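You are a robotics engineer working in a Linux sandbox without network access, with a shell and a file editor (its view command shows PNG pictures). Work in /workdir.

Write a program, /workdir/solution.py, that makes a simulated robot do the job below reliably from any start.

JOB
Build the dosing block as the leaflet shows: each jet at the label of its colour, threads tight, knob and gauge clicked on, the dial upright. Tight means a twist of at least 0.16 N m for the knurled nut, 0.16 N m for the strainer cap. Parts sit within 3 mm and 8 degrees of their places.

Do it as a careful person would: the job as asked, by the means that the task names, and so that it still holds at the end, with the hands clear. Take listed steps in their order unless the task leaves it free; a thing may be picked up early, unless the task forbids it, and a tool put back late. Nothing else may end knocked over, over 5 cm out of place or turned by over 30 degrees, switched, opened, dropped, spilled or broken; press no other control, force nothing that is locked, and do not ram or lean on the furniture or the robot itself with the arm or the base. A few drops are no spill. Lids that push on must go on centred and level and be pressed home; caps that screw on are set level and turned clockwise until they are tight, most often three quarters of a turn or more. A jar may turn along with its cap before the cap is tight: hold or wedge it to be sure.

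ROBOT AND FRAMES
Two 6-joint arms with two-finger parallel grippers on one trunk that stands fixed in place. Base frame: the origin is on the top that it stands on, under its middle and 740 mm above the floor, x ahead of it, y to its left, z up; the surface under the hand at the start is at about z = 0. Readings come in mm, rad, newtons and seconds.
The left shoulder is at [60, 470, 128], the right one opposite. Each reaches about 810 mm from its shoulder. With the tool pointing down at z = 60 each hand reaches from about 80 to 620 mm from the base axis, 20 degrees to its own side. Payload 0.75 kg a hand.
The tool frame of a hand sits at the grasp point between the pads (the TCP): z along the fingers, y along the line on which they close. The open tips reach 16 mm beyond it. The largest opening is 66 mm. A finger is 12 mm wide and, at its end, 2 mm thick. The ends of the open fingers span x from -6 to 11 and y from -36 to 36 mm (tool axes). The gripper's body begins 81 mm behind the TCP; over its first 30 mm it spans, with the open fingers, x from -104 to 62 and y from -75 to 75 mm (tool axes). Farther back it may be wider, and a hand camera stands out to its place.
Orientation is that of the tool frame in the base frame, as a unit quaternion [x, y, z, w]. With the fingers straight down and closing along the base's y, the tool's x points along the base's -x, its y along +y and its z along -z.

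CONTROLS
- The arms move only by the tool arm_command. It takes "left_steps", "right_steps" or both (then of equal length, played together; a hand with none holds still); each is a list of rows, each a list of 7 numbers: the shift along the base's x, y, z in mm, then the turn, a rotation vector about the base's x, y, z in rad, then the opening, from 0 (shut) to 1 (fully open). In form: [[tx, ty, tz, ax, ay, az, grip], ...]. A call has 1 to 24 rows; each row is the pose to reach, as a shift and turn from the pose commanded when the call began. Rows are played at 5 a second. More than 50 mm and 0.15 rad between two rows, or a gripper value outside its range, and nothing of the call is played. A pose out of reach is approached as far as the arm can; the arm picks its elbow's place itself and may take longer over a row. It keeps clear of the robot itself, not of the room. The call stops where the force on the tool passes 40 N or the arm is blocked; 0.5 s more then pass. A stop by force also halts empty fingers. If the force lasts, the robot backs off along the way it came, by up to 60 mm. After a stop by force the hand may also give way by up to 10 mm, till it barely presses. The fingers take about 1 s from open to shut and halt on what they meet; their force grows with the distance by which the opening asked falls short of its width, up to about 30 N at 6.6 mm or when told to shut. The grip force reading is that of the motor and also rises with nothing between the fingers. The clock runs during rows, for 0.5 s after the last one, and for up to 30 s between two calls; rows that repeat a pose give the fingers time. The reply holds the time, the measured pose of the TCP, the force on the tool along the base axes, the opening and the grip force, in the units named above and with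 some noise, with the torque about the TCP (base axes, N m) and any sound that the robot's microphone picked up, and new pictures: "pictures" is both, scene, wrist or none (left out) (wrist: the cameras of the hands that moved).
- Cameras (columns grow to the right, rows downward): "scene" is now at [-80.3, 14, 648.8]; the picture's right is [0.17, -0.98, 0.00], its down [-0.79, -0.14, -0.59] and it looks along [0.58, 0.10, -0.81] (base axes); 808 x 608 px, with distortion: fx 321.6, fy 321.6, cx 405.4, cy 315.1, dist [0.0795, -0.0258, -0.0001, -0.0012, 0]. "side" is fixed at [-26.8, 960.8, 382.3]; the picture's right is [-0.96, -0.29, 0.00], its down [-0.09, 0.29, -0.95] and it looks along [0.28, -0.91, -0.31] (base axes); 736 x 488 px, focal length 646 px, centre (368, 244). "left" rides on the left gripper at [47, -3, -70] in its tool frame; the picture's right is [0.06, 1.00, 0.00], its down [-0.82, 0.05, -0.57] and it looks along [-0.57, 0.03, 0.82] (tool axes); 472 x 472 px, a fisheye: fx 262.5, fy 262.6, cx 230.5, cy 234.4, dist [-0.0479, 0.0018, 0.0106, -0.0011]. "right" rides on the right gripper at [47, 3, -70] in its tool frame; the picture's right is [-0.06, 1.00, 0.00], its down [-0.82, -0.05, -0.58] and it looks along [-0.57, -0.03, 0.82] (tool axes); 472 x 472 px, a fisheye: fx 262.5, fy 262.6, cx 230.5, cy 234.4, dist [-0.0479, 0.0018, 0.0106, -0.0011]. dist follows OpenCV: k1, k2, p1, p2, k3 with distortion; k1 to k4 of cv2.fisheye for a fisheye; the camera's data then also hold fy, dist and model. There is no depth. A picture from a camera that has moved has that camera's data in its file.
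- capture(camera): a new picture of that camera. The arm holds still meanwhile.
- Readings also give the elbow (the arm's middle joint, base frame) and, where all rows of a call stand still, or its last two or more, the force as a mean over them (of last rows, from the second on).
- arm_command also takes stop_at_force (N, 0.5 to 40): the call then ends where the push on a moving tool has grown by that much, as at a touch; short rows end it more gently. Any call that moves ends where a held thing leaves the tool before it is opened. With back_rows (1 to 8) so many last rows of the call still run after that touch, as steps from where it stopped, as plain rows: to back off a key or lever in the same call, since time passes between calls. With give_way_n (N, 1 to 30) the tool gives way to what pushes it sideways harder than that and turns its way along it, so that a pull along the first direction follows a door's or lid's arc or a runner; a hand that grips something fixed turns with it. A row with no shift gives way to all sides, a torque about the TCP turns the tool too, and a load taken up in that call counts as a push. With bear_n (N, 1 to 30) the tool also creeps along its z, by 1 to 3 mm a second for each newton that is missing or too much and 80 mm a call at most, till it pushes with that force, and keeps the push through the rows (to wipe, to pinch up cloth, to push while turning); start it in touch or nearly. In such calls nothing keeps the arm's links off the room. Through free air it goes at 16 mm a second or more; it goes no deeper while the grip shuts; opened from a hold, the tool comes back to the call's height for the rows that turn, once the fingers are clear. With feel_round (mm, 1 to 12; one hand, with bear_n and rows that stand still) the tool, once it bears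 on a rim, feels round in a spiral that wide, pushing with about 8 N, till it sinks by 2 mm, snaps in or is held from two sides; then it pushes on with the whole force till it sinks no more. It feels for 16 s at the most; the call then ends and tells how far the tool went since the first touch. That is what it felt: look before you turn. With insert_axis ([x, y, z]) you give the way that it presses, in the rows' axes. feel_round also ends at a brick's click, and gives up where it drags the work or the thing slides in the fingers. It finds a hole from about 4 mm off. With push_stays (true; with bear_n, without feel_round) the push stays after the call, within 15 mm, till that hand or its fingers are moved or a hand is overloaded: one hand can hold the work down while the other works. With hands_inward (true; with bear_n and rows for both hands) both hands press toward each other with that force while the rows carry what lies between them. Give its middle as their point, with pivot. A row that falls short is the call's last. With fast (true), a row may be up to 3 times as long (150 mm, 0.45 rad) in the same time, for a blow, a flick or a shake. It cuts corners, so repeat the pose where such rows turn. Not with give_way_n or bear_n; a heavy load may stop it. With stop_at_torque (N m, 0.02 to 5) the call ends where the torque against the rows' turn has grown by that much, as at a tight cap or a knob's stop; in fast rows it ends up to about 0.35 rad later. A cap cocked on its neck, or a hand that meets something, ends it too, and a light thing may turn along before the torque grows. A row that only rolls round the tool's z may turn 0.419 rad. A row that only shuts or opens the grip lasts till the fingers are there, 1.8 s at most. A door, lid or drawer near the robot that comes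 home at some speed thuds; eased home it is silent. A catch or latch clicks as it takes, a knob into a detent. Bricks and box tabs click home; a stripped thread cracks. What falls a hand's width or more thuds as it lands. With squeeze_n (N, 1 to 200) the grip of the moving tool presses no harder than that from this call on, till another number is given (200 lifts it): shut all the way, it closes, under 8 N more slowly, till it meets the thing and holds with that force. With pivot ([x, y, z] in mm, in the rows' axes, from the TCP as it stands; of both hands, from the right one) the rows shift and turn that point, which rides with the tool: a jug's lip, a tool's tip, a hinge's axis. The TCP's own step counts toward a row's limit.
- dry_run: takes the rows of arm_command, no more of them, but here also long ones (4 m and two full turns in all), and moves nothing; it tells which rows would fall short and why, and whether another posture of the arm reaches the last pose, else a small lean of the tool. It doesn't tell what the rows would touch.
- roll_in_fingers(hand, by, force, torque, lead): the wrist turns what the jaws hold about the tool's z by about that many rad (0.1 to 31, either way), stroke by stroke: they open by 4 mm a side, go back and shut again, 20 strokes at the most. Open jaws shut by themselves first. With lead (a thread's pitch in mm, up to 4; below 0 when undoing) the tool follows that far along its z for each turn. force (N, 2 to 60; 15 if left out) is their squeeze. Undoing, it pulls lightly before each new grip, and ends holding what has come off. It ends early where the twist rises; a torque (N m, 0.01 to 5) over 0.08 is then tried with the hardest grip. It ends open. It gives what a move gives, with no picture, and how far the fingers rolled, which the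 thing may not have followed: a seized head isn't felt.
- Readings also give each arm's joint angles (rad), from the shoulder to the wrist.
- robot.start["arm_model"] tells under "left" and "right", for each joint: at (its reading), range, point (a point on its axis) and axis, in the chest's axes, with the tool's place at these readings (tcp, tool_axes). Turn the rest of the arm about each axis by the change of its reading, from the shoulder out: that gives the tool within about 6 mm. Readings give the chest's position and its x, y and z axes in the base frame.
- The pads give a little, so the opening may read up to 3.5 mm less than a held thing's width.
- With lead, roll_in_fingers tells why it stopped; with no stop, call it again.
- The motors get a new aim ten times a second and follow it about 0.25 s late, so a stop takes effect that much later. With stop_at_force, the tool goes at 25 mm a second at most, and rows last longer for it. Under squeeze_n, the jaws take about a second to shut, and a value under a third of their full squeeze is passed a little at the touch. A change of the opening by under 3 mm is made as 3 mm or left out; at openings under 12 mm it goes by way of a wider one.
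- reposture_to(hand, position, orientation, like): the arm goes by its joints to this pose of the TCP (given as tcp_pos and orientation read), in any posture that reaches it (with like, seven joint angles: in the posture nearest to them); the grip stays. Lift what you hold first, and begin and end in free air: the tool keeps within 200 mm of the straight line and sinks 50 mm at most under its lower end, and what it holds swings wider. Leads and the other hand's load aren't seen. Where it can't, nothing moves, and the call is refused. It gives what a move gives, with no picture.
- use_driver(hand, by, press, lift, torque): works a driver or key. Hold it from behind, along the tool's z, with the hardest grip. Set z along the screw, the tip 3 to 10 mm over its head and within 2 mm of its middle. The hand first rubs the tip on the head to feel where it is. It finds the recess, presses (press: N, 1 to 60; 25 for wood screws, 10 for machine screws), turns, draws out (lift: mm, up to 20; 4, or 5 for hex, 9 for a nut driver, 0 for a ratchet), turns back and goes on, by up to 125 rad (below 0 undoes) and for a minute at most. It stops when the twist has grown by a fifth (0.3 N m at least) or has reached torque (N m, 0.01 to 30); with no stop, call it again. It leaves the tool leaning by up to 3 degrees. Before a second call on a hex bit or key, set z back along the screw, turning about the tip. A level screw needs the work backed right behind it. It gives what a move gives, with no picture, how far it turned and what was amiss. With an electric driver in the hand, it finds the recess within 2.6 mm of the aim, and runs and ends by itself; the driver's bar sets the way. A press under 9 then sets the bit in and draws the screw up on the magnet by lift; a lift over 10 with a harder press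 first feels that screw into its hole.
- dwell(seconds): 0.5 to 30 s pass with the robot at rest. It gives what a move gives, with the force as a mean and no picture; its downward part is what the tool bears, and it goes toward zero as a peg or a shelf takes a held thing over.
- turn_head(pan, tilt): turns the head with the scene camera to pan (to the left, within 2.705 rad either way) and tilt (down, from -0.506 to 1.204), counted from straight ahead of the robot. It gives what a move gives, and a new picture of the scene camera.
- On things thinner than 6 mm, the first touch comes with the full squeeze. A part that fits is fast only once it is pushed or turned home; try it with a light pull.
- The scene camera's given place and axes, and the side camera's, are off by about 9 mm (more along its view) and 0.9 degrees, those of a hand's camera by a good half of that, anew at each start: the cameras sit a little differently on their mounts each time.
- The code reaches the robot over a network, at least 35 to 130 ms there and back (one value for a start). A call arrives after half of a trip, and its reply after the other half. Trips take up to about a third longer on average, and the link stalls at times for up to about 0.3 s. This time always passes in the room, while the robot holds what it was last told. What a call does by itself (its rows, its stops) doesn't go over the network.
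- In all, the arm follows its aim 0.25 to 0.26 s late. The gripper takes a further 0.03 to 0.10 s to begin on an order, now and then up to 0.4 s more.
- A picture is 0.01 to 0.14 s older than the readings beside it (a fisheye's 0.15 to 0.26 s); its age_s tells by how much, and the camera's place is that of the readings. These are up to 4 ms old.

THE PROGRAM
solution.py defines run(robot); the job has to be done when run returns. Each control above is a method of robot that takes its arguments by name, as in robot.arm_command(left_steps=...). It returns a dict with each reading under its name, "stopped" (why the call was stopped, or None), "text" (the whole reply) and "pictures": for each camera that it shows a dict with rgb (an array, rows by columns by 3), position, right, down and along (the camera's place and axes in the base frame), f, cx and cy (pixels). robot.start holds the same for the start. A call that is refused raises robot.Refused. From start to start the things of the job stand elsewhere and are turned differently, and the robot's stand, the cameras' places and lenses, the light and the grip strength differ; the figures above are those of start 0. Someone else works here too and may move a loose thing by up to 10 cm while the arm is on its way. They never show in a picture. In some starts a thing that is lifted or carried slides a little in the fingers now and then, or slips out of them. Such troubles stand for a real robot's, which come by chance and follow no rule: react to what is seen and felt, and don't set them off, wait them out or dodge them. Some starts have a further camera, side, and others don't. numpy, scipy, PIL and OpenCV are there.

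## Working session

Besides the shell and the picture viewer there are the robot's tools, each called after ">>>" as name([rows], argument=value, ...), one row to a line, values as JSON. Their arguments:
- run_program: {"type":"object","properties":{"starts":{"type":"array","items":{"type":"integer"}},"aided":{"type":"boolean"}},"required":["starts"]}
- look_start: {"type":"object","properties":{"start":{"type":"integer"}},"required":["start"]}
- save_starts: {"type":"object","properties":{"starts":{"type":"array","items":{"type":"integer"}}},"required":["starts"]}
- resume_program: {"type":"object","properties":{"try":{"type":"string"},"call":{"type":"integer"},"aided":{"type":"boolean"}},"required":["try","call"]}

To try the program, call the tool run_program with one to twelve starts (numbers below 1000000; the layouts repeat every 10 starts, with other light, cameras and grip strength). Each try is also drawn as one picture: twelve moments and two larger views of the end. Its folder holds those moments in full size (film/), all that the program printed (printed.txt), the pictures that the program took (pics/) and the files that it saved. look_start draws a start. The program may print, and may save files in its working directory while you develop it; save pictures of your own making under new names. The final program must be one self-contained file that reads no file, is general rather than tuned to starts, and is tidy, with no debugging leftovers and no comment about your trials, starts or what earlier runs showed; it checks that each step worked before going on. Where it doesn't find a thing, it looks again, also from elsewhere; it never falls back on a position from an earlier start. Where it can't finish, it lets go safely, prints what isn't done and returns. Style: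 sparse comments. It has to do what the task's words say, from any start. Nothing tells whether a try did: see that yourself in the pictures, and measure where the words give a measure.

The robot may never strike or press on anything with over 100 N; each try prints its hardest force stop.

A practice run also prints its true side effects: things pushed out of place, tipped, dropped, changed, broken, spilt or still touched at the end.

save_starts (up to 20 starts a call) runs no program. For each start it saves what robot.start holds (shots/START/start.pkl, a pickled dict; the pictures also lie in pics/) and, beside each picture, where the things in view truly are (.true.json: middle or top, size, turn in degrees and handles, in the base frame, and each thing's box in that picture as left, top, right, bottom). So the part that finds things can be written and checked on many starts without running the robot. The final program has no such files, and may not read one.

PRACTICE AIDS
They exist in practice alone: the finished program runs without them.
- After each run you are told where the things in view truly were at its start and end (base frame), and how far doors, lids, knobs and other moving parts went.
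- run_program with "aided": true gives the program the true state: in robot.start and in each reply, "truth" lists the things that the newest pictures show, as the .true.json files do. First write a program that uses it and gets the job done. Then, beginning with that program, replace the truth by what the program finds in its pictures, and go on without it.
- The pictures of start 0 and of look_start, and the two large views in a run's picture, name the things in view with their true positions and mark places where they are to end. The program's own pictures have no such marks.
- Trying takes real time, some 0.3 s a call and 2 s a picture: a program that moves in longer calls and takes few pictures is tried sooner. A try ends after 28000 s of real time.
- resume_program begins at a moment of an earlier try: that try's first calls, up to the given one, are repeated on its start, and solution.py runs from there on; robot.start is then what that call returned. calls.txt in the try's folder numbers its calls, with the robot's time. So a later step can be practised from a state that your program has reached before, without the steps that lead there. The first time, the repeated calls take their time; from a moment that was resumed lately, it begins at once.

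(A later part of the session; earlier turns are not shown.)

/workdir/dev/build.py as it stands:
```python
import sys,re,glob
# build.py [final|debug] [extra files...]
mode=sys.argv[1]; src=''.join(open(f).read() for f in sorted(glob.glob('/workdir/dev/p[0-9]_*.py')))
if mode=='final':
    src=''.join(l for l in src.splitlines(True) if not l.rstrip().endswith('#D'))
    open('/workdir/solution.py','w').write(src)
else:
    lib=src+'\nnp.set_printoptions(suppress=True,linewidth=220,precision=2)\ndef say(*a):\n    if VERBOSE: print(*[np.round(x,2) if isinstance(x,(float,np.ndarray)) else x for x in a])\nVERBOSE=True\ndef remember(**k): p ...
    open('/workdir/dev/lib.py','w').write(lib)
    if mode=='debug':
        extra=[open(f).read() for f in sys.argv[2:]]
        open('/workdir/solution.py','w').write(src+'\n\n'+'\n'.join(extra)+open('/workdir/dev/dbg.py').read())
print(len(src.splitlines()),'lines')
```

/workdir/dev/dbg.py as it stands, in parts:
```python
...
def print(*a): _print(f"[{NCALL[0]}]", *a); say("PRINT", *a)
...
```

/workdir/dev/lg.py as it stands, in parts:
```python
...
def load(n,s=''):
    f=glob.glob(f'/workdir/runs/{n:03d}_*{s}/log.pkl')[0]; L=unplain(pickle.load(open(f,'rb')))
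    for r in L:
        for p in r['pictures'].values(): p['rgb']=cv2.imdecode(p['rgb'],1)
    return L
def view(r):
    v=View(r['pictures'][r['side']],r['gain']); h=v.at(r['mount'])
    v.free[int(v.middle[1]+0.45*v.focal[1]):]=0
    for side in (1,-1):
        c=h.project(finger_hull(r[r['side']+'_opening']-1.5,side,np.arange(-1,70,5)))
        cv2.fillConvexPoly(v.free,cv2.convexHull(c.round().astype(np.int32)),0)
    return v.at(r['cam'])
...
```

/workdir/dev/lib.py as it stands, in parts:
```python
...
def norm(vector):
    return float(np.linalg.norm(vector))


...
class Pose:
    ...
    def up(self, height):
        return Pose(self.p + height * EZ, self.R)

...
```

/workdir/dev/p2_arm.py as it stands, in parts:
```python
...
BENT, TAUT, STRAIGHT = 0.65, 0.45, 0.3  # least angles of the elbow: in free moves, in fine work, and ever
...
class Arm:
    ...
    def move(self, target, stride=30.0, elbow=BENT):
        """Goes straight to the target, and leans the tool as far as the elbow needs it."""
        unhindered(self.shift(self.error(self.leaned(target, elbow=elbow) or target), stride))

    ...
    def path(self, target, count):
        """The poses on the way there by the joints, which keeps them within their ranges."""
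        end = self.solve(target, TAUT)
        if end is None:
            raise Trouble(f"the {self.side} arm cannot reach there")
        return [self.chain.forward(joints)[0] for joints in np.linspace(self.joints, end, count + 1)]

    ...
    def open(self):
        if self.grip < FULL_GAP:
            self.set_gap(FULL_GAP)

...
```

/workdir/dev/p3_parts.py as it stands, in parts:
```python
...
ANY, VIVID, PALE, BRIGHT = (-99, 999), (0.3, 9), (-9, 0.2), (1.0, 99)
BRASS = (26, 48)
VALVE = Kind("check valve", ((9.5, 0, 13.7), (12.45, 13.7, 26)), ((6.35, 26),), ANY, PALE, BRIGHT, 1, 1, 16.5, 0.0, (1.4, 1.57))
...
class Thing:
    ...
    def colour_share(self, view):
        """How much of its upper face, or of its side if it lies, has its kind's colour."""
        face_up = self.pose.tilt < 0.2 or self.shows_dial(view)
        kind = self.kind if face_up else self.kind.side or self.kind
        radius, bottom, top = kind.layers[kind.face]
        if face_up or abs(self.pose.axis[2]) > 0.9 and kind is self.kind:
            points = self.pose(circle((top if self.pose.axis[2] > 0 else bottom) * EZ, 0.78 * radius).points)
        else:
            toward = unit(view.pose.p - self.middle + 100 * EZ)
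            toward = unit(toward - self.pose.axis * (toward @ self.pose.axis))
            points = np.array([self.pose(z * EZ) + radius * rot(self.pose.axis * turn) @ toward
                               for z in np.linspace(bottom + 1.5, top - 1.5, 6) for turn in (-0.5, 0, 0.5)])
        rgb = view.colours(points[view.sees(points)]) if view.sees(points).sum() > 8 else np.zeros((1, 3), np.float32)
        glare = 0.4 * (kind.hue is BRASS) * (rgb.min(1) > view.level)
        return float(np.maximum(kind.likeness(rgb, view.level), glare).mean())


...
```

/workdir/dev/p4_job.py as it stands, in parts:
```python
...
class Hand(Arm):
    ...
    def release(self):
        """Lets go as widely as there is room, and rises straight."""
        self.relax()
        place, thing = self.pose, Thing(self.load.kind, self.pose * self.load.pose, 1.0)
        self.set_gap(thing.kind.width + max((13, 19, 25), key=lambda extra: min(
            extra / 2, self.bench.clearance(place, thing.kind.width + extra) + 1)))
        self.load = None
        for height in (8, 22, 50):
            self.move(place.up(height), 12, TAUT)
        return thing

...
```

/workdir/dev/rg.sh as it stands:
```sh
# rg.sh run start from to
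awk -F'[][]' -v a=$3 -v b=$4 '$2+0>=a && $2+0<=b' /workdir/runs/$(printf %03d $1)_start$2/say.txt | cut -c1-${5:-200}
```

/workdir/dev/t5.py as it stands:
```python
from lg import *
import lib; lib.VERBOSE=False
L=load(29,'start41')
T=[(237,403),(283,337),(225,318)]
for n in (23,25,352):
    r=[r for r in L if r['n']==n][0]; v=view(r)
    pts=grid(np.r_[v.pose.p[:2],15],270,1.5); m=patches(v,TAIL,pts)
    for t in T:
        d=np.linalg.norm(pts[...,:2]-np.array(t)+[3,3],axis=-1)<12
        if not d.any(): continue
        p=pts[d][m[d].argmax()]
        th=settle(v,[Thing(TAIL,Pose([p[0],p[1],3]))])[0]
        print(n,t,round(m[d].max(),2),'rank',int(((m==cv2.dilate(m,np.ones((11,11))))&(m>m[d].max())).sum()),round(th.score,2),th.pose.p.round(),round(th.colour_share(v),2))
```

```bash
cd /workdir/dev; export OMP_NUM_THREADS=1 OPENBLAS_NUM_THREADS=1; python - <<'E'
import pickle,glob,os
for d in sorted(glob.glob('/workdir/runs/*')):
    if os.path.exists(d+'/log.pkl') and int(d.split('/')[-1][:3])>=10 and not d.split('/')[-1].startswith('029'):
        try:
            L=pickle.load(open(d+'/log.pkl','rb')); print(d[-11:],len(L),sum('cam' in r and 'truth' in r for r in L),end=' | ')
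        except Exception as e: print(d,e)
E
```

```text
/010_start0 195 50 | /workdir/runs/011_start0 Ran out of input
/012_start0 166 32 | /013_start0 252 22 | /014_start0 75 5 | /015_start0 67 0 | /016_start0 138 0 | /017_start0 443 18 | /018_start0 26 2 | /019_start0 380 23 | /020_start5 1164 106 | /020_start6 1085 102 | 021_start20 1163 87 | 021_start21 1228 95 | 021_start22 1346 157 | 021_start23 1340 200 | 021_start24 1201 86 | 021_start25 1426 222 | 021_start26 1182 138 | 021_start27 1302 118 | 021_start28 1349 187 | 021_start29 758 126 | 022_start29 1 0 | 023_start30 1194 0 | 023_start31 1197 0 | 023_start32 1242 0 | 023_start33 1121 0 | 023_start34 1233 0 | 023_start35 1221 0 | 023_start36 1205 0 | 023_start37 1314 0 | 023_start38 1137 0 | 023_start39 907 0 | 024_start36 12 0 | 025_start30 1449 129 | 025_start31 1816 178 | 025_start32 1796 175 | 025_start33 1074 177 | 025_start34 1730 217 | 025_start35 1493 168 | 025_start36 1553 194 | 025_start37 794 78 | 025_start38 660 79 | 025_start39 1482 140 | 026_start30 563 68 | 026_start31 661 144 | 026_start32 759 86 | 026_start33 637 170 | 026_start34 924 93 | 026_start35 567 70 | 026_start36 525 66 | 026_start37 578 72 | 027_start33 3 0 | 028_start33 7 0 | 
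```

```bash
cd /workdir/dev; export OMP_NUM_THREADS=1 OPENBLAS_NUM_THREADS=1; sed -i 's/for k in KINDS\[:-1\] if FALL==.1. else KINDS:/for k in [k for k in KINDS if os.environ.get("K","") in k.name]:/' ev.py
A="21:20 21:21 21:22 21:23 21:24 21:25 21:26 21:27 21:28 21:29"
K=tail FROM=18 timeout 280 python ev.py $A | cut -c1-150 | head -24
python - <<'E'
s=open('p3_parts.py').read()
s=s.replace("BRASS = (26, 48)","BRASS = (30, 52)").replace("(rgb.min(1) > view.level)","(rgb[:, :2].min(1) > view.level)")
open('p3_parts.py','w').write(s)
E
python build.py lib; K=tail FROM=18 timeout 280 python ev.py $A | cut -c1-150 | head -24; python t5.py
```

```text
1142 views 0.10070759503239929 s each
hose tail 126 [0.58 0.66 0.78]
BAD 0
MISS 6
21:20 297 hose tail [161.0, 328.0, 22.0] 0
21:21 239 hose tail [237.0, 403.0, 26.0] 0
21:23 26 hose tail [278.0, 457.0, 26.0] 0
21:25 287 hose tail [248.0, 400.0, 26.0] 0
21:27 230 hose tail [322.0, 490.0, 22.0] 0
21:29 583 hose tail [190.0, 461.0, 22.0] 0
1817 lines
1142 views 0.09662526168038528 s each
hose tail 138 [0.58 0.66 0.78]
BAD 0
MISS 2
21:20 297 hose tail [161.0, 328.0, 22.0] 0
21:25 287 hose tail [248.0, 400.0, 26.0] 0
23 (237, 403) 0.78 rank 1 0.82 [234. 400.   4.] 0.67
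23 (283, 337) 0.73 rank 2 0.67 [280. 333.   3.] 0.71
23 (225, 318) 0.96 rank 0 0.72 [221. 315.   5.] 1.0
25 (237, 403) 0.05 rank 18 0.0 [237. 401.   3.] 0.0
25 (283, 337) 0.68 rank 1 0.98 [279. 334.   5.] 0.77
25 (225, 318) 0.0 rank 71 0.0 [221. 315.   3.] 0.0
352 (237, 403) 0.73 rank 2 0.83 [234. 400.   4.] 0.67
352 (283, 337) 0.0 rank 518 0.0 [277. 345.   3.] 0.4
352 (225, 318) 0.01 rank 28 0.13 [213. 320.   3.] 0.2
```

```bash
cd /workdir/dev; sed -i 's/023_\*/029_*/' e1.py; sed -i '3,6d' e1.py; cat > e1.py <<'E'
import pickle,glob,sys,numpy as np
for d in sorted(glob.glob(f'/workdir/runs/{int(sys.argv[1]):03d}_*')):
    L=pickle.load(open(d+'/log.pkl','rb'))
    print(d[-2:],[round(min(r[s+'_joint angles'][3] for r in L if 'left_tcp_pos' in r),2) for s in ('left','right')],round(max(np.linalg.norm(r[s+'_ft_force']) for r in L if 'left_tcp_pos' in r for s in ('left','right'))),end=' | ')
E
python e1.py 29; echo; bash rg.sh 29 42 195 235 170 | grep -v "  lower" | head -20; awk '/\] block /{gsub(/[][]/," "); if (($5*$5+$6*$6)>6) print}' /workdir/runs/029_start40/say.txt; grep -h "tight" /workdir/runs/029_start4[0-9]/say.txt | awk '{print $3,$4,$5,$7}' | tr '\n' ';' | cut -c1-900
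```

```text
40 [0.64, 0.61] 25 | 41 [0.31, 0.26] 24 | 42 [0.57, 0.46] 22 | 43 [1.59, 1.73] 1 | 44 [0.58, 0.67] 23 | 45 [0.55, 0.48] 26 | 46 [0.63, 0.59] 26 | 47 [0.44, 0.6] 25 | 48 [0.47, 0.59] 23 | 49 [0.61, 0.51] 22 | 
[195] foot [-0.81  0.58 -0.94] True drag 3.3
[196] felt -0.95 time_s: 314.7
[196] checkpoint 3
[207] block 0.87 0.62 [-0.31 -0.06  0.39  0.14  0.16  0.02]
[207] PLACED green jet 0.91 [-0.05 -0.74 -0.11  0.08 -0.19  0.  ]
[207] checkpoint 4
[211]  observed [('blue jet', 274, 483, 10, 0.93, 0.0), ('hose tail', 298, 392, 26, 0.73, 0.0)]
[212] seen blue jet [274.65 482.87   1.64] 2.36 0.93 -0.01
[218] gripped 0.0 [ 3.07 -0.42 25.68] short 0.69
[218] PRINT attempt 1: the fingers missed the blue jet
[223]  observed [('blue jet', 300, 541, 8, 0.92, 0.0), ('hose tail', 297, 394, 27, 0.74, 0.0)]
[224] seen blue jet [300.66 542.13  -0.55] 2.21 0.91 -0.02
[228]  observed [('blue jet', 300, 541, 11, 0.93, 0.0)]
[229] seen blue jet [299.92 541.05   2.46] 2.34 0.98 0.01
 552  block 0.86 0.76  -1.27  6.14 -0.5  -0.02 -0.08  2.67 
0.33 0.29 0.04 24.37;0.3 0.31 0.05 18.79;0.34 0.29 0.06 18.77;0.35 0.37 0.04 24.15;0.27 0.29 0.04 18.89;0.29 0.28 0.04 18.69;0.27 0.3 0.04 18.68;0.31 0.33 0.04 18.68;0.33 0.34 0.06 18.87;0.3 0.29 0.05 18.83;0.43 0.48 0.05 19.26;0.31 0.29 0.05 18.64;0.31 0.28 0.05 18.76;0.29 0.32 0.04 18.88;0.3 0.31 0.03 19.54;0.27 0.3 0.04 18.74;0.32 0.3 0.05 18.96;0.29 0.32 0.03 29.4;0.31 0.3 0.04 18.92;0.26 0.29 0.03 23.94;0.28 0.34 0.04 18.79;0.29 0.29 0.05 18.74;0.29 0.34 0.05 18.65;0.33 0.3 0.04 18.84;0.29 0.3 0.04 19.02;0.33 0.33 0.06 19.0;0.31 0.29 0.05 18.69;0.31 0.27 0.04 24.84;0.31 0.29 0.06 18.74;0.32 0.28 0.05 24.56;0.31 0.32 0.06 24.57;0.32 0.29 0.05 22.23;
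```

```bash
cd /workdir/dev; python - <<'E'
import pickle,numpy as np
np.set_printoptions(suppress=True,precision=2,linewidth=200)
for st,lim in ((41,.4),(47,.5),(42,.5),(48,.5),(45,.5)):
    L=[r for r in pickle.load(open(f'/workdir/runs/029_start{st}/log.pkl','rb')) if 'left_tcp_pos' in r]
    c=0
    for s in ('left','right'):
        for i,r in enumerate(L):
            if r[s+'_joint angles'][3]<lim and L[i-1][s+'_joint angles'][3]>=lim and c<3:
                c+=1
                for q in L[i-1:i+2]: print(st,s,q['n'],np.round(q[s+'_tcp_pos']),np.array(q[s+'_joint angles'])[[0,1,3,4,5,6]],np.array(q[s+'_ft_force']))
                print()
E
```

```text
41 left 156 [405.  19.  98.] [ 0.93  0.9   0.57 -0.04  1.68 -0.19] [-8.5 11.2 -3.9]
41 left 157 [407.  14. 135.] [ 0.93  0.97  0.31 -0.04  1.84 -0.19] [-7.4  9.3 -1.4]
41 left 158 [407.  14. 122.] [ 0.93  0.97  0.35 -0.04  1.82 -0.19] [ 10.  -12.7   0.6]


47 left 163 [381.   2. 117.] [ 0.99  0.9   0.51 -0.06  1.74  0.05] [  6.8 -10.8   0.6]
47 left 164 [381.   2. 122.] [ 0.99  0.9   0.48 -0.06  1.75  0.05] [-5.1  8.  -4.5]
47 left 165 [381.   2. 123.] [ 0.99  0.9   0.48 -0.06  1.75  0.05] [-5.   7.8 -4.7]

47 left 474 [380.   3. 116.] [ 0.99  0.89  0.54 -0.06  1.72  0.04] [-1.9  4.  -5.5]
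47 left 475 [380.   1. 150.] [ 0.99  0.87  0.45 -0.06  1.77  0.04] [ 10.6 -16.6   2.4]
47 left 476 [380.   0. 153.] [ 1.    0.87  0.45 -0.07  1.77  0.03] [ 4.2 -5.7 -0.8]

47 left 816 [378.   5. 164.] [ 0.99  0.72  0.68 -0.05  1.62  0.05] [-10.   14.5  -6.2]
47 left 817 [379.   5. 153.] [ 0.99  0.87  0.44 -0.05  1.8   0.05] [-2.   2.4 -0.5]
47 left 818 [378.   6. 140.] [ 0.99  0.87  0.5  -0.05  1.77  0.05] [  8.3 -11.2   3. ]

42 right 39 [313.  57. 150.] [1.07 0.59 1.   0.16 1.2  0.39] [ 5.3  9.9 -0.8]
42 right 40 [291.  80. 180.] [ 1.2   0.82  0.46 -0.09  1.62  2.3 ] [-1.7 -5.1  0.1]
42 right 41 [291.  80. 180.] [ 1.2   0.83  0.46 -0.09  1.62  2.3 ] [-1.4 -2.1  0. ]

48 left 417 [378.  15. 135.] [ 0.98  0.81  0.63 -0.04  1.71 -0.11] [-9.3 14.5 -4.7]
48 left 418 [377.  14. 155.] [ 0.98  0.85  0.47 -0.05  1.82 -0.11] [-10.5  14.2  -5.4]
48 left 419 [377.  14. 155.] [ 0.98  0.85  0.47 -0.04  1.83 -0.11] [-4.2  7.3 -2.2]

45 right 794 [157.  44.  79.] [ 1.4   0.66  1.09 -0.04  1.41  0.02] [ 0.8  4.3 -3.6]
45 right 795 [153.  53. 235.] [ 1.41  0.7   0.48 -0.03  1.88  0.01] [ -2.3 -16.2  -7.9]
45 right 796 [ 348. -436.  248.] [ 0.15 -0.22  1.75 -0.04  1.63 -0.05] [6.9 2.  5. ]
```

```bash
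cd /workdir/dev; python - <<'E'
from lg import *
np.set_printoptions(suppress=True,precision=2,linewidth=200)
L=[r for r in pickle.load(open(f'/workdir/runs/029_start41/log.pkl','rb')) if 'left_tcp_pos' in r]
def show(s,q):
    R=Rotation.from_quat(q[s+'_orientation']).as_matrix(); k=q.get('args',q.get('k',{}))
    print(s,q['n'],np.round(q[s+'_tcp_pos']),(R[:2,2]*57.3).round(1),np.array(q[s+'_joint angles'])[[0,1,3,4,5,6]],np.array(q[s+'_ft_force']),np.array(k[s+'_steps'][-1]) if s+'_steps' in k else '')
print([k for k in L[5] if 'left' not in k and 'right' not in k])
for q in L:
    if 150<=q['n']<=166: show('left',q)
for s in ('left','right'):
  for i,q in enumerate(L):
    if q[s+'_joint angles'][3]<0.42 and q['n']>170 and L[i-1][s+'_joint angles'][3]>.42:
        for p in L[i-1:i+2]: show(s,p)
E
bash rg.sh 29 41 150 170 150 | grep -v lower
```

```text
['stopped', 'text', 'time_s', 'chest position', 'chest axes', 'head pan, tilt', 'pictures', 'call', 'args', 'n', 'side', 'cam', 'tool', 'mount', 'gain', 'errors']
left 150 [406.  18.  84.] [1.1 1.9] [ 0.93  0.9   0.61 -0.04  1.64 -0.19] [ 11.2 -13.6   2.1] [ 0.49 -0.18 -3.5  -0.   -0.   -0.    0.  ]
left 151 [406.  18.  79.] [1.4 2. ] [ 0.93  0.9   0.63 -0.04  1.62 -0.19] [ 13.3 -18.2   5.5] [ 0.5  -0.07 -3.5  -0.   -0.   -0.    0.  ]
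left 152 [406.  18.  79.] [1.4 1.8] [ 0.93  0.9   0.63 -0.04  1.62 -0.19] [ 11.1 -14.4   7.1] [-0.05 -0.02 -3.5  -0.   -0.   -0.    0.  ]
left 153 [406.  18.  79.] [1.4 1.8] [ 0.93  0.9   0.63 -0.04  1.62 -0.19] [ 6.  -8.1  1.7] [0.   0.   1.22 0.   0.   0.   0.  ]
left 154 [406.  18.  79.] [1.4 1.8] [ 0.93  0.9   0.63 -0.04  1.62 -0.19] [ 2.1 -4.   1. ] [0.   0.   0.   0.   0.   0.   0.76]
left 155 [407.  17.  90.] [1.7 1.5] [ 0.93  0.9   0.6  -0.04  1.65 -0.19] [-9.8 13.5 -3.4] [-0.24 -0.11  7.8  -0.    0.    0.    0.76]
left 156 [405.  19.  98.] [1.5 1.9] [ 0.93  0.9   0.57 -0.04  1.68 -0.19] [-8.5 11.2 -3.9] [-0.68  0.72 10.9   0.01  0.01  0.    0.76]
left 157 [407.  14. 135.] [2.3 0.3] [ 0.93  0.97  0.31 -0.04  1.84 -0.19] [-7.4  9.3 -1.4] [ 0.38 -1.56 31.29 -0.03 -0.02 -0.    0.76]
left 158 [407.  14. 122.] [1.9 1.3] [ 0.93  0.97  0.35 -0.04  1.82 -0.19] [ 10.  -12.7   0.6] [0. 0. 0. 0. 0. 0. 1.]
left 159 [407.  14. 122.] [1.9 1.3] [ 0.93  0.97  0.35 -0.04  1.82 -0.19] [  9.8 -12.4   1. ] [0. 0. 0. 0. 0. 0. 1.]
left 160 [408.  12. 178.] [ 8.9 -8. ] [ 0.94  0.7   0.69 -0.04  1.55 -0.19] [ 13.6 -18.    5.5] [-1.75 -0.82 56.42 -0.16 -0.13 -0.01  1.  ]
left 161 [328. 294. 196.] [2.7 0.5] [ 0.6  -0.14  1.84 -0.04  1.41 -0.17] [ 6.5 -4.   3. ] [-75.58 280.97   1.93   0.13   0.15   0.35   1.  ]
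left 162 [335. 294.  81.] [2.3 0.7] [ 0.59  0.    2.08 -0.04  1.03 -0.17] [ 0.6 -1.2  3.6] [   7.01    1.62 -120.26    0.02    0.02    0.      1.  ]
left 163 [335. 294.  80.] [2.2 0.7] [ 0.59  0.    2.08 -0.04  1.03 -0.17] [ 0.2 -0.8  4.4] [0. 0. 0. 0. 0. 0. 1.]
left 165 [335. 295.  79.] [2.  0.8] [ 0.59  0.01  2.08 -0.04  1.03 -0.17] [-1.7  0.3  1.2] [0.   0.   0.   0.   0.   0.   0.48]
left 166 [336. 292.  49.] [1.5 1. ] [ 0.59  0.07  2.12 -0.04  0.94 -0.16] [1.8 0.1 5. ] [ -0.5   -4.22 -32.72   0.01   0.01  -0.     0.48]
[152] foot [-0.01  0.06  1.03] True drag 1.0
[152] checkpoint 2
[159] block 0.86 0.5 [ 0.04 -0.15  0.1   0.12 -0.04 -0.04]
[159] PLACED check valve 0.92 [-0.2   0.17  1.22  0.13 -0.13  0.  ]
[159] checkpoint 3
[163]  observed [('green jet', 326, 288, 13, 0.89, 0.0)]
[164] seen green jet [325.67 288.29   4.91] 1.12 0.91 0.0
[170] gripped 16.6 [ 3.36 -0.73 25.23] short 0.23
```

```bash
cd /workdir/dev; python - <<'E'
from lg import *
np.set_printoptions(suppress=True,precision=2,linewidth=200)
L=[r for r in pickle.load(open(f'/workdir/runs/029_start41/log.pkl','rb')) if 'left_tcp_pos' in r]
def show(s,q):
    R=Rotation.from_quat(q[s+'_orientation']).as_matrix(); k=q.get('args',q.get('k',{}))
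    print(s,q['n'],np.round(q[s+'_tcp_pos']),(R[:2,2]*57.3).round(1),np.array(q[s+'_joint angles'])[[0,1,3,4,5,6]],np.array(q[s+'_ft_force']),len(k.get(s+'_steps',[])),np.array(k[s+'_steps'][-1]) if s+'_steps' in k else '')
for q in L:
    if 26<=q['n']<=46: show('right',q)
E
```

```text
right 26 [ 318. -471.  239.] [-0.5  0.9] [-0.02 -0.33  1.87  0.02  1.6  -0.01] [ 0.6 -0.6  0.3] 0 
right 27 [ 318. -471.  239.] [-0.5  0.9] [-0.02 -0.33  1.87  0.02  1.6  -0.01] [1.2 0.  1.2] 0 
right 28 [327.  26. 209.] [10.2 19.6] [ 1.07  0.46  1.03  0.01  1.25 -0.  ] [ -6.9 -12.4  -4.9] 19 [ 11.36 498.8  -21.85   0.21  -0.38   1.05   1.  ]
right 29 [327.  27. 210.] [10.3 19.6] [ 1.07  0.46  1.03  0.01  1.25 -0.  ] [ -7.  -12.   -4.8] 2 [0. 0. 0. 0. 0. 0. 1.]
right 30 [343.  35. 192.] [ 8.6 17. ] [ 1.05  0.58  0.88  0.02  1.35 -1.24] [ -7.9 -13.7  -6.3] 10 [ 14.51   7.35 -17.29  -0.26  -0.39   1.13   1.  ]
right 31 [343.  35. 192.] [ 8.7 16.9] [ 1.05  0.58  0.87  0.01  1.35 -1.24] [ -7.5 -13.1  -5.1] 2 [0. 0. 0. 0. 0. 0. 1.]
right 32 [382.  19. 183.] [-1.9 24.8] [ 0.89  0.61  0.89  0.31  1.32 -2.64] [-0.4  0.2  3.7] 10 [ 37.89 -14.44 -14.26   0.04  -0.29   1.15   1.  ]
right 33 [382.  19. 182.] [-2.  24.8] [ 0.89  0.61  0.89  0.32  1.32 -2.65] [-0.2 -0.4  2.7] 2 [0. 0. 0. 0. 0. 0. 1.]
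right 34 [320.  79. 142.] [24.6  5.5] [ 1.25  0.81  0.65 -0.39  1.44 -0.44] [ -5.5 -18.1  -4.6] 16 [-60.81  59.84 -34.88   0.14   0.17  -1.77   1.  ]
right 35 [320.  79. 142.] [24.7  5.5] [ 1.25  0.82  0.65 -0.39  1.44 -0.44] [ -6.6 -18.5  -3.8] 2 [0. 0. 0. 0. 0. 0. 1.]
right 36 [381.  47. 132.] [ 0.7 18.3] [0.96 0.79 0.7  0.18 1.38 0.47] [13.9 19.8  3.5] 12 [ 58.33 -33.06   4.24   0.51   0.66  -1.09   1.  ]
right 37 [380.  47. 132.] [ 0.5 18.5] [0.96 0.79 0.7  0.18 1.38 0.47] [12.9 17.1  2.4] 2 [0. 0. 0. 0. 0. 0. 1.]
right 38 [353.  49. 170.] [12.2 13.8] [ 1.08  0.68  0.77 -0.08  1.37  2.4 ] [10.7 19.8  4.2] 15 [-29.04   0.85  37.28   0.18   0.42  -1.7    1.  ]
right 39 [352.  49. 170.] [12.2 13.8] [ 1.08  0.68  0.78 -0.08  1.37  2.4 ] [ 9.8 18.6  4.5] 2 [0. 0. 0. 0. 0. 0. 1.]
right 40 [313.  54. 199.] [19.5 12.8] [ 1.2   0.59  0.86 -0.24  1.35  1.42] [ 7.3 19.2  4.6] 10 [-38.52   4.62  27.    -0.34  -0.41   1.     1.  ]
right 41 [313.  54. 199.] [19.6 12.8] [ 1.2   0.59  0.86 -0.24  1.35  1.42] [ 6.2 18.9  5. ] 2 [0. 0. 0. 0. 0. 0. 1.]
right 42 [355.  55. 152.] [ 9.6 18.6] [ 1.05  0.65  0.89  0.01  1.22 -0.04] [-2.3 -4.7  1. ] 11 [ 43.2    4.05 -62.13  -0.28  -0.23   1.23   1.  ]
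right 43 [355.  55. 152.] [ 9.6 18.6] [ 1.05  0.65  0.89  0.02  1.22 -0.04] [-1.4 -0.6  2. ] 2 [0. 0. 0. 0. 0. 0. 1.]
right 44 [355.  55. 170.] [ 9.5 18.4] [ 1.05  0.66  0.81  0.02  1.3  -0.04] [ -9.  -13.5  -5.2] 1 [-0.48  0.81 22.33 -0.    0.   -0.    1.  ]
right 45 [ 442. -212.  184.] [-0.1 -2.4] [ 0.61  0.38  1.2  -0.03  1.59 -0.01] [12.1  7.9  1.9] 9 [  84.13 -270.43   15.79   -0.32    0.23   -0.48    1.  ]
right 46 [ 442. -212.  184.] [-0.1 -2.4] [ 0.61  0.38  1.2  -0.03  1.59 -0.01] [11.2  6.9  2.2] 2 [0. 0. 0. 0. 0. 0. 1.]
```

```bash
cd /workdir/dev; python - <<'E'
from lg import *
np.set_printoptions(suppress=True,precision=2,linewidth=200)
L=[r for r in pickle.load(open(f'/workdir/runs/029_start41/log.pkl','rb')) if 'left_tcp_pos' in r]
def show(s,q):
    R=Rotation.from_quat(q[s+'_orientation']).as_matrix(); k=q.get('args',q.get('k',{}))
    print(s,q['n'],np.round(q[s+'_tcp_pos']),(R[:2,2]*57.3).round(1),np.array(q[s+'_joint angles'])[[0,1,3,4,5,6]],np.array(q[s+'_ft_force']),len(k.get(s+'_steps',[])),np.array(k[s+'_steps'][-1]) if s+'_steps' in k else '')
I=[i for i,q in enumerate(L) if q['right_joint angles'][3]<0.45]; print([L[i]['n'] for i in I])
i=min(I,key=lambda i:L[i]['right_joint angles'][3])
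for q in L[i-3:i+3]: show('right',q)
E
```

```text
[0]
```

```bash
cd /workdir/dev; python - <<'E'
from lg import *
np.set_printoptions(suppress=True,precision=2,linewidth=200)
L=[r for r in pickle.load(open(f'/workdir/runs/029_start41/log.pkl','rb')) if 'left_tcp_pos' in r]
for q in L[:5]:
  for s in ('left','right'):
    R=Rotation.from_quat(q[s+'_orientation']).as_matrix(); k=q.get('args',q.get('k',{}))
    print(s,q['n'],np.round(q[s+'_tcp_pos']),(R[:2,2]*57.3).round(1),np.array(q[s+'_joint angles'])[[0,1,3,4,5,6]],np.array(q[s+'_ft_force']),len(k.get(s+'_steps',[])),np.array(k[s+'_steps'][-1]) if s+'_steps' in k else '')
for i in range(20):
    S=pickle.load(open(f'/workdir/shots/{i}/start.pkl','rb')); print(i,[(np.round(S[s+'_tcp_pos']).astype(int).tolist(),S[s+'_joint angles'][3],S[s+'_opening']) for s in ('left','right')])
E
```

```text
left 0 [357. 411. 267.] [-0.7  0.1] [ 0.2  -0.17  1.63  0.    1.7   0.2 ] [-0.4  0.6  0.2] 0 
right 0 [289.   4. 223.] [-0.3 -0.6] [1.12 0.83 0.26 0.   2.06 1.12] [-0.5 -2.7 -0.7] 0 
left 1 [357. 411. 267.] [-0.7  0.3] [ 0.2  -0.17  1.63 -0.    1.7   0.2 ] [1.1 0.1 0.4] 0 
right 1 [ 321. -471.  239.] [-0.6  0.8] [-0.02 -0.32  1.86  0.01  1.61 -0.01] [6.7 0.2 4.1] 18 [  30.81 -474.01    6.7     0.01   -0.01   -0.      1.  ]
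left 2 [366. 106. 200.] [-0.5  0.3] [0.87 0.43 1.07 0.   1.66 0.  ] [-7.6  9.6 -3.4] 11 [  10.14 -306.06  -64.3    -0.01   -0.01   -0.87    1.  ]
right 2 [ 320. -471.  239.] [-0.7  0.8] [-0.02 -0.32  1.87  0.01  1.61 -0.01] [7.3 0.3 3.2] 0 
left 3 [366. 106. 200.] [-0.5  0.2] [0.87 0.43 1.06 0.   1.66 0.  ] [-8.1  8.7 -3.4] 2 [0. 0. 0. 0. 0. 0. 1.]
right 3 [ 320. -471.  238.] [-0.7  0.8] [-0.02 -0.32  1.87  0.01  1.61 -0.01] [6.4 0.1 3.1] 0 
left 4 [348. 135. 184.] [ 11.7 -10.3] [ 0.88  0.11  1.61 -0.05  1.15  1.21] [ 7.3 -7.9  2.5] 10 [-21.53  31.83 -11.59  -0.31  -0.07   1.18   1.  ]
right 4 [ 320. -471.  238.] [-0.7  0.8] [-0.02 -0.32  1.87  0.01  1.61 -0.01] [5.7 0.9 2.8] 0 
0 [([350, 477, 291], 1.583, 66.0), ([396, -469, 204], 1.731, 66.0)]
1 [([362, 398, 294], 1.499, 66.0), ([289, -11, 222], 0.592, 66.0)]
2 [([313, 278, 306], 1.426, 66.0), ([288, -20, 223], 0.688, 66.0)]
3 [([333, 472, 251], 1.782, 66.0), ([395, -469, 203], 1.731, 66.0)]
4 [([289, 357, 261], 1.801, 66.0), ([289, -12, 222], 0.595, 66.0)]
5 [([355, 395, 277], 1.59, 66.0), ([395, -470, 203], 1.731, 66.0)]
6 [([284, 308, 304], 1.574, 66.0), ([289, 2, 222], 0.321, 66.0)]
7 [([300, 372, 292], 1.672, 65.9), ([289, -4, 221], 0.501, 65.9)]
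8 [([402, 416, 287], 1.391, 65.9), ([396, -470, 204], 1.73, 65.9)]
9 [([323, 372, 311], 1.529, 66.0), ([395, -471, 203], 1.731, 66.0)]
10 [([340, 390, 256], 1.709, 66.0), ([396, -469, 204], 1.731, 66.0)]
11 [([328, 419, 342], 1.414, 66.0), ([288, -16, 222], 0.653, 66.0)]
12 [([370, 467, 316], 1.407, 66.0), ([396, -471, 204], 1.73, 66.0)]
13 [([272, 396, 324], 1.632, 65.9), ([396, -470, 203], 1.731, 65.9)]
14 [([336, 470, 265], 1.728, 65.9), ([289, -8, 222], 0.545, 65.9)]
15 [([334, 470, 250], 1.787, 66.0), ([395, -470, 203], 1.731, 66.0)]
16 [([299, 330, 326], 1.477, 66.0), ([288, 4, 221], 0.278, 66.0)]
17 [([350, 396, 258], 1.677, 65.9), ([396, -471, 204], 1.73, 65.9)]
18 [([278, 374, 274], 1.801, 66.1), ([396, -469, 204], 1.73, 66.1)]
19 [([290, 386, 259], 1.84, 66.0), ([395, -471, 203], 1.731, 66.0)]
```

>>> save_starts(starts=[1001,1006,1011,1016,1021,1026,1031,1036,1041,1046,1002,1012,1022,1004,1014,1024,1007,1017,1027,1037])

```text
shots/1001: start.pkl, pics/000_scene.true.json, pics/000_right.true.json, pics/000_left.true.json, pics/000_side.true.json
shots/1006: start.pkl, pics/000_scene.true.json, pics/000_right.true.json, pics/000_left.true.json, pics/000_side.true.json
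shots/1011: start.pkl, pics/000_scene.true.json, pics/000_right.true.json, pics/000_left.true.json, pics/000_side.true.json
shots/1016: start.pkl, pics/000_scene.true.json, pics/000_right.true.json, pics/000_left.true.json, pics/000_side.true.json
shots/1021: start.pkl, pics/000_scene.true.json, pics/000_right.true.json, pics/000_left.true.json, pics/000_side.true.json
shots/1026: start.pkl, pics/000_scene.true.json, pics/000_right.true.json, pics/000_left.true.json, pics/000_side.true.json
shots/1031: start.pkl, pics/000_scene.true.json, pics/000_right.true.json, pics/000_left.true.json, pics/000_side.true.json
shots/1036: start.pkl, pics/000_scene.true.json, pics/000_right.true.json, pics/000_left.true.json, pics/000_side.true.json
shots/1041: start.pkl, pics/000_scene.true.json, pics/000_right.true.json, pics/000_left.true.json, pics/000_side.true.json
shots/1046: start.pkl, pics/000_scene.true.json, pics/000_right.true.json, pics/000_left.true.json, pics/000_side.true.json
shots/1002: start.pkl, pics/000_scene.true.json, pics/000_right.true.json, pics/000_left.true.json, pics/000_side.true.json
shots/1012: start.pkl, pics/000_scene.true.json, pics/000_right.true.json, pics/000_left.true.json, pics/000_side.true.json
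shots/1022: start.pkl, pics/000_scene.true.json, pics/000_right.true.json, pics/000_left.true.json, pics/000_side.true.json
shots/1004: start.pkl, pics/000_scene.true.json, pics/000_right.true.json, pics/000_left.true.json, pics/000_side.true.json
shots/1014: start.pkl, pics/000_scene.true.json, pics/000_right.true.json, pics/000_left.true.json, pics/000_side.true.json
shots/1024: start.pkl, pics/000_scene.true.json, pics/000_right.true.json, pics/000_left.true.json, pics/000_side.true.json
shots/1007: start.pkl, pics/000_scene.true.json, pics/000_right.true.json, pics/000_left.true.json, pics/000_side.true.json
shots/1017: start.pkl, pics/000_scene.true.json, pics/000_right.true.json, pics/000_left.true.json, pics/000_side.true.json
shots/1027: start.pkl, pics/000_scene.true.json, pics/000_right.true.json, pics/000_left.true.json, pics/000_side.true.json
shots/1037: start.pkl, pics/000_scene.true.json, pics/000_right.true.json, pics/000_left.true.json, pics/000_side.true.json
```

```bash
cd /workdir/dev; python - <<'E'
import pickle,numpy as np
for i in [1001, 1006, 1011, 1016, 1021, 1026, 1031, 1036, 1041, 1046, 1002, 1012, 1022, 1004, 1014, 1024, 1007, 1017, 1027, 1037]:
    S=pickle.load(open(f'/workdir/shots/{i}/start.pkl','rb')); print(i,np.round(S['right_tcp_pos']).astype(int).tolist(),S['right_joint angles'][3],end=' | ')
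print(S['arm_model']['right']['range'])
import glob
for d in sorted(glob.glob('/workdir/runs/02[139]_*')):
    L=pickle.load(open(d+'/log.pkl','rb')); q=L[0]['right_joint angles'][3]
    if q<.5: print(d[-11:],q,np.round(L[0]['right_tcp_pos']), L[1].get('stopped'))
E
```

```text
1001 [288, -16, 222] 0.653 | 1006 [396, -471, 204] 1.731 | 1011 [396, -471, 204] 1.731 | 1016 [396, -471, 204] 1.731 | 1021 [396, -471, 204] 1.731 | 1026 [289, -9, 222] 0.562 | 1031 [290, 4, 225] 0.251 | 1036 [396, -471, 204] 1.731 | 1041 [289, 2, 224] 0.325 | 1046 [289, -4, 222] 0.492 | 1002 [289, -4, 222] 0.485 | 1012 [288, -21, 222] 0.705 | 1022 [288, -15, 223] 0.637 | 1004 [396, -471, 204] 1.731 | 1014 [396, -471, 204] 1.731 | 1024 [396, -471, 204] 1.731 | 1007 [396, -471, 204] 1.73 | 1017 [288, -19, 221] 0.698 | 1027 [289, -11, 221] 0.593 | 1037 [396, -471, 204] 1.73 | [[-3.05433, 3.05433], [-1.81514, 1.22173], [0.0, 0.0], [0.03491, 3.10669], [-3.05433, 3.05433], [-1.8326, 2.19911], [-3.05433, 3.05433]]
021_start20 0.4 [289.  -0. 222.] None
021_start28 0.276 [289.   3. 222.] None
023_start31 0.257 [289.   4. 225.] None
023_start34 0.386 [289.   0. 222.] None
023_start37 0.36 [289.   2. 221.] None
029_start41 0.262 [289.   4. 223.] None
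```

```bash
cd /workdir/dev; python - <<'E'
s=open('p4_job.py').read()
s=s.replace('''        for height in (8, 22, 50):
            self.move(place.up(height), 12, TAUT)''','''        for height, elbow in ((8, TAUT), (22, TAUT), (50, BENT)):
            self.move(place.up(height), 12, elbow)''')
open('p4_job.py','w').write(s)
E
cat dbg.py; cat xt.py
```

```text
# ---- debugging
import pickle, time, traceback, zlib
np.set_printoptions(suppress=True, linewidth=220, precision=2)
LOG = []
NCALL = [0]
def say(*a):
    if isinstance(a[0], str) and len(a[0]) - len(a[0].lstrip()) > globals().get("LOUD", 0): return
    with open("say.txt", "a") as f: _print(f"[{NCALL[0]}]", *[np.round(x, 2) if isinstance(x, (float, np.ndarray)) else x for x in a], file=f)
import builtins; _print = builtins.print
def print(*a): _print(f"[{NCALL[0]}]", *a); say("PRINT", *a)
class Spy:
    def __init__(s, robot): s._r = robot; s.start = robot.start; s.Refused = robot.Refused; s.keep("start", {}, robot.start)
    def keep(s, name, k, r):
        r2 = dict(r); r2["pictures"] = {n: dict(p, rgb=cv2.imencode(".png", p["rgb"])[1]) for n, p in (r.get("pictures") or {}).items()}
        LOG.append(dict(r2, call=name, args=k, n=NCALL[0]))
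    def __getattr__(s, name):
        def f(**k):
            r = getattr(s._r, name)(**k); NCALL[0] += 1; s.keep(name, k, r)
            if r.get("stopped"): say("STOPPED", r["stopped"])
            if "out of reach" in r.get("text", ""): say("SHORT")
            return r
        return f
def remember(**k): LOG[-1].update({n: copy.deepcopy(v) for n, v in k.items()})
def plain(x):
    if isinstance(x, Pose): return ("Pose", x.p, x.R)
    if isinstance(x, dict): return {k: plain(v) for k, v in x.items()}
    if isinstance(x, (list, tuple)): return [plain(v) for v in x]
    return x
_look = Arm.look
def look(self):
    v = _look(self); remember(side=self.side, cam=v.pose, tool=self.pose, mount=self.mount, gain=self.gain, errors=self.errors); return v
Arm.look = look
class Freezer(pickle.Pickler):
    def persistent_id(s, o):
        if isinstance(o, type) and o.__module__ == Pose.__module__: return ("class", o.__name__)
        if isinstance(o, Kind): return ("kind", o.name)
        if isinstance(o, Step): return ("step", [x is o for x in s.job.steps].index(True), s.job.block.colours)
        if isinstance(o, Spy): return ("robot",)
        if isinstance(o, dict) and "text" in o and "pictures" in o: return ("reply",)
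class Thawer(pickle.Unpickler):
    def persistent_load(s, p):
        if p[0] == "class": return globals()[p[1]]
        if p[0] == "kind": return [k for k in KINDS if k.name == p[1]][0]
        if p[0] == "step":
            s.steps = s.steps or plan(p[2]); return s.steps[p[1]]
        return s.robot if p[0] == "robot" else s.robot.start
def checkpoint(job):
    if not globals().get("SAVE"): return
    with open(f"state_{NCALL[0]}.pkl", "wb") as f:
        p = Freezer(f); p.job = job; p.dump(job)
    say("checkpoint", len(job.bench.done))
def restore(robot, path):
    t = Thawer(open(path, "rb")); t.robot, t.steps = robot, None; job = t.load(); job.steps = t.steps or plan(job.block.colours)
    NCALL[0] = int(path.split("_")[-1][:-4]); return job
_run = run
def run(robot):
    t = time.time()
    try: _run(Spy(robot))
    except Exception: print(traceback.format_exc())
    pickle.dump(plain(LOG), open("log.pkl", "wb")); print("calls", NCALL[0], "real", round(time.time() - t), "cpu", round(time.process_time()), "sim", LOG[-1].get("time_s"))
SAVE=True
LOUD=1
NAMES=globals().get('NAMES',['gauge']*5)
def work(self):
    self.persist(self.prepare,4); b=self.bench
    rng=np.random.default_rng(int(abs(b.block.pose.p[0])*1000))
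    names=NAMES(rng) if callable(NAMES) else NAMES
    for name in names:
        step=[s for s in self.steps if name in s.kind.name][0]; fitter=self.fitter_for(step)
        def get(attempt):
            for o in self.hands: o.liking=1.3*((attempt+1)%3-1)
            if fitter.load and attempt%2==0 and attempt: fitter.put_down(fitter)
            self.fetch(fitter,step)
            if step.kind is GAUGE and self.spin_for(fitter,step,fitter.load.pose)[1] is None:
                fitter.put_down(fitter); raise Trouble('regrip')
            fitter.rise(120); fitter.see_load()
            if fitter.load.score<0.45 or askew(fitter.load.pose)>0.2: fitter.put_down(fitter); raise Trouble('shifted')
        state={'n':0}; pick0=Hand.pick
        def pick(h,thing,tool):
            pick0(h,thing,tool); Hand.pick=pick0
            far=rng.random()<0.25
            p=h.pose.up(rng.uniform(0,60))
            if far:
                h.rise(CRUISE); goal=b.block.pose.p if h is fitter else np.array([200,0,0]); t=rng.uniform(0.3,1)
                p=Pose([*((1-t)*h.pose.p+t*goal)[:2],CRUISE],h.pose.R)
            for _ in range(20):
                t=Pose(p.p,rot(heading(rng.uniform(0,6.3))*rng.uniform(0.1,0.7))@p.R)
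                if h.solve(t) is not None and b.clearance(t,66)>15: h.move(t); break
            state['n']=NCALL[0]; print('DROP',thing.kind.name,h.pose.p.round())
            h.set_gap(66); h.set_gap(0); self.recover(); checkpoint(self)
            import dataclasses
            for t in b.loose:
                if t.kind is step.kind: t.kind=dataclasses.replace(t.kind); HIDE.append((step.kind,t))
            raise Trouble('slipped')
        Hand.pick=pick
        try:
            self.persist(get,4); print('RECOVERED',name,NCALL[0]-state['n']); fitter.put_down(fitter)
        except Trouble:
            print('LOST',name); self.persist(self.withdraw,3)
            if name=='gauge': break
        Hand.pick=pick0
        for k,t in HIDE: t.kind=k
        HIDE.clear()
    self.persist(self.withdraw,3)
Job.work=work
HIDE=[]
_detect=detect
def detect(view,kind,centre,half,floor,allowed,fallen=False):
    ok=lambda p: not any(k is kind and apart(t.middle,p)<kind.radius+4 for k,t in HIDE)
    return [t for t in _detect(view,kind,centre,half,floor,lambda p:allowed(p) and ok(p),fallen) if ok(t.middle)]
```

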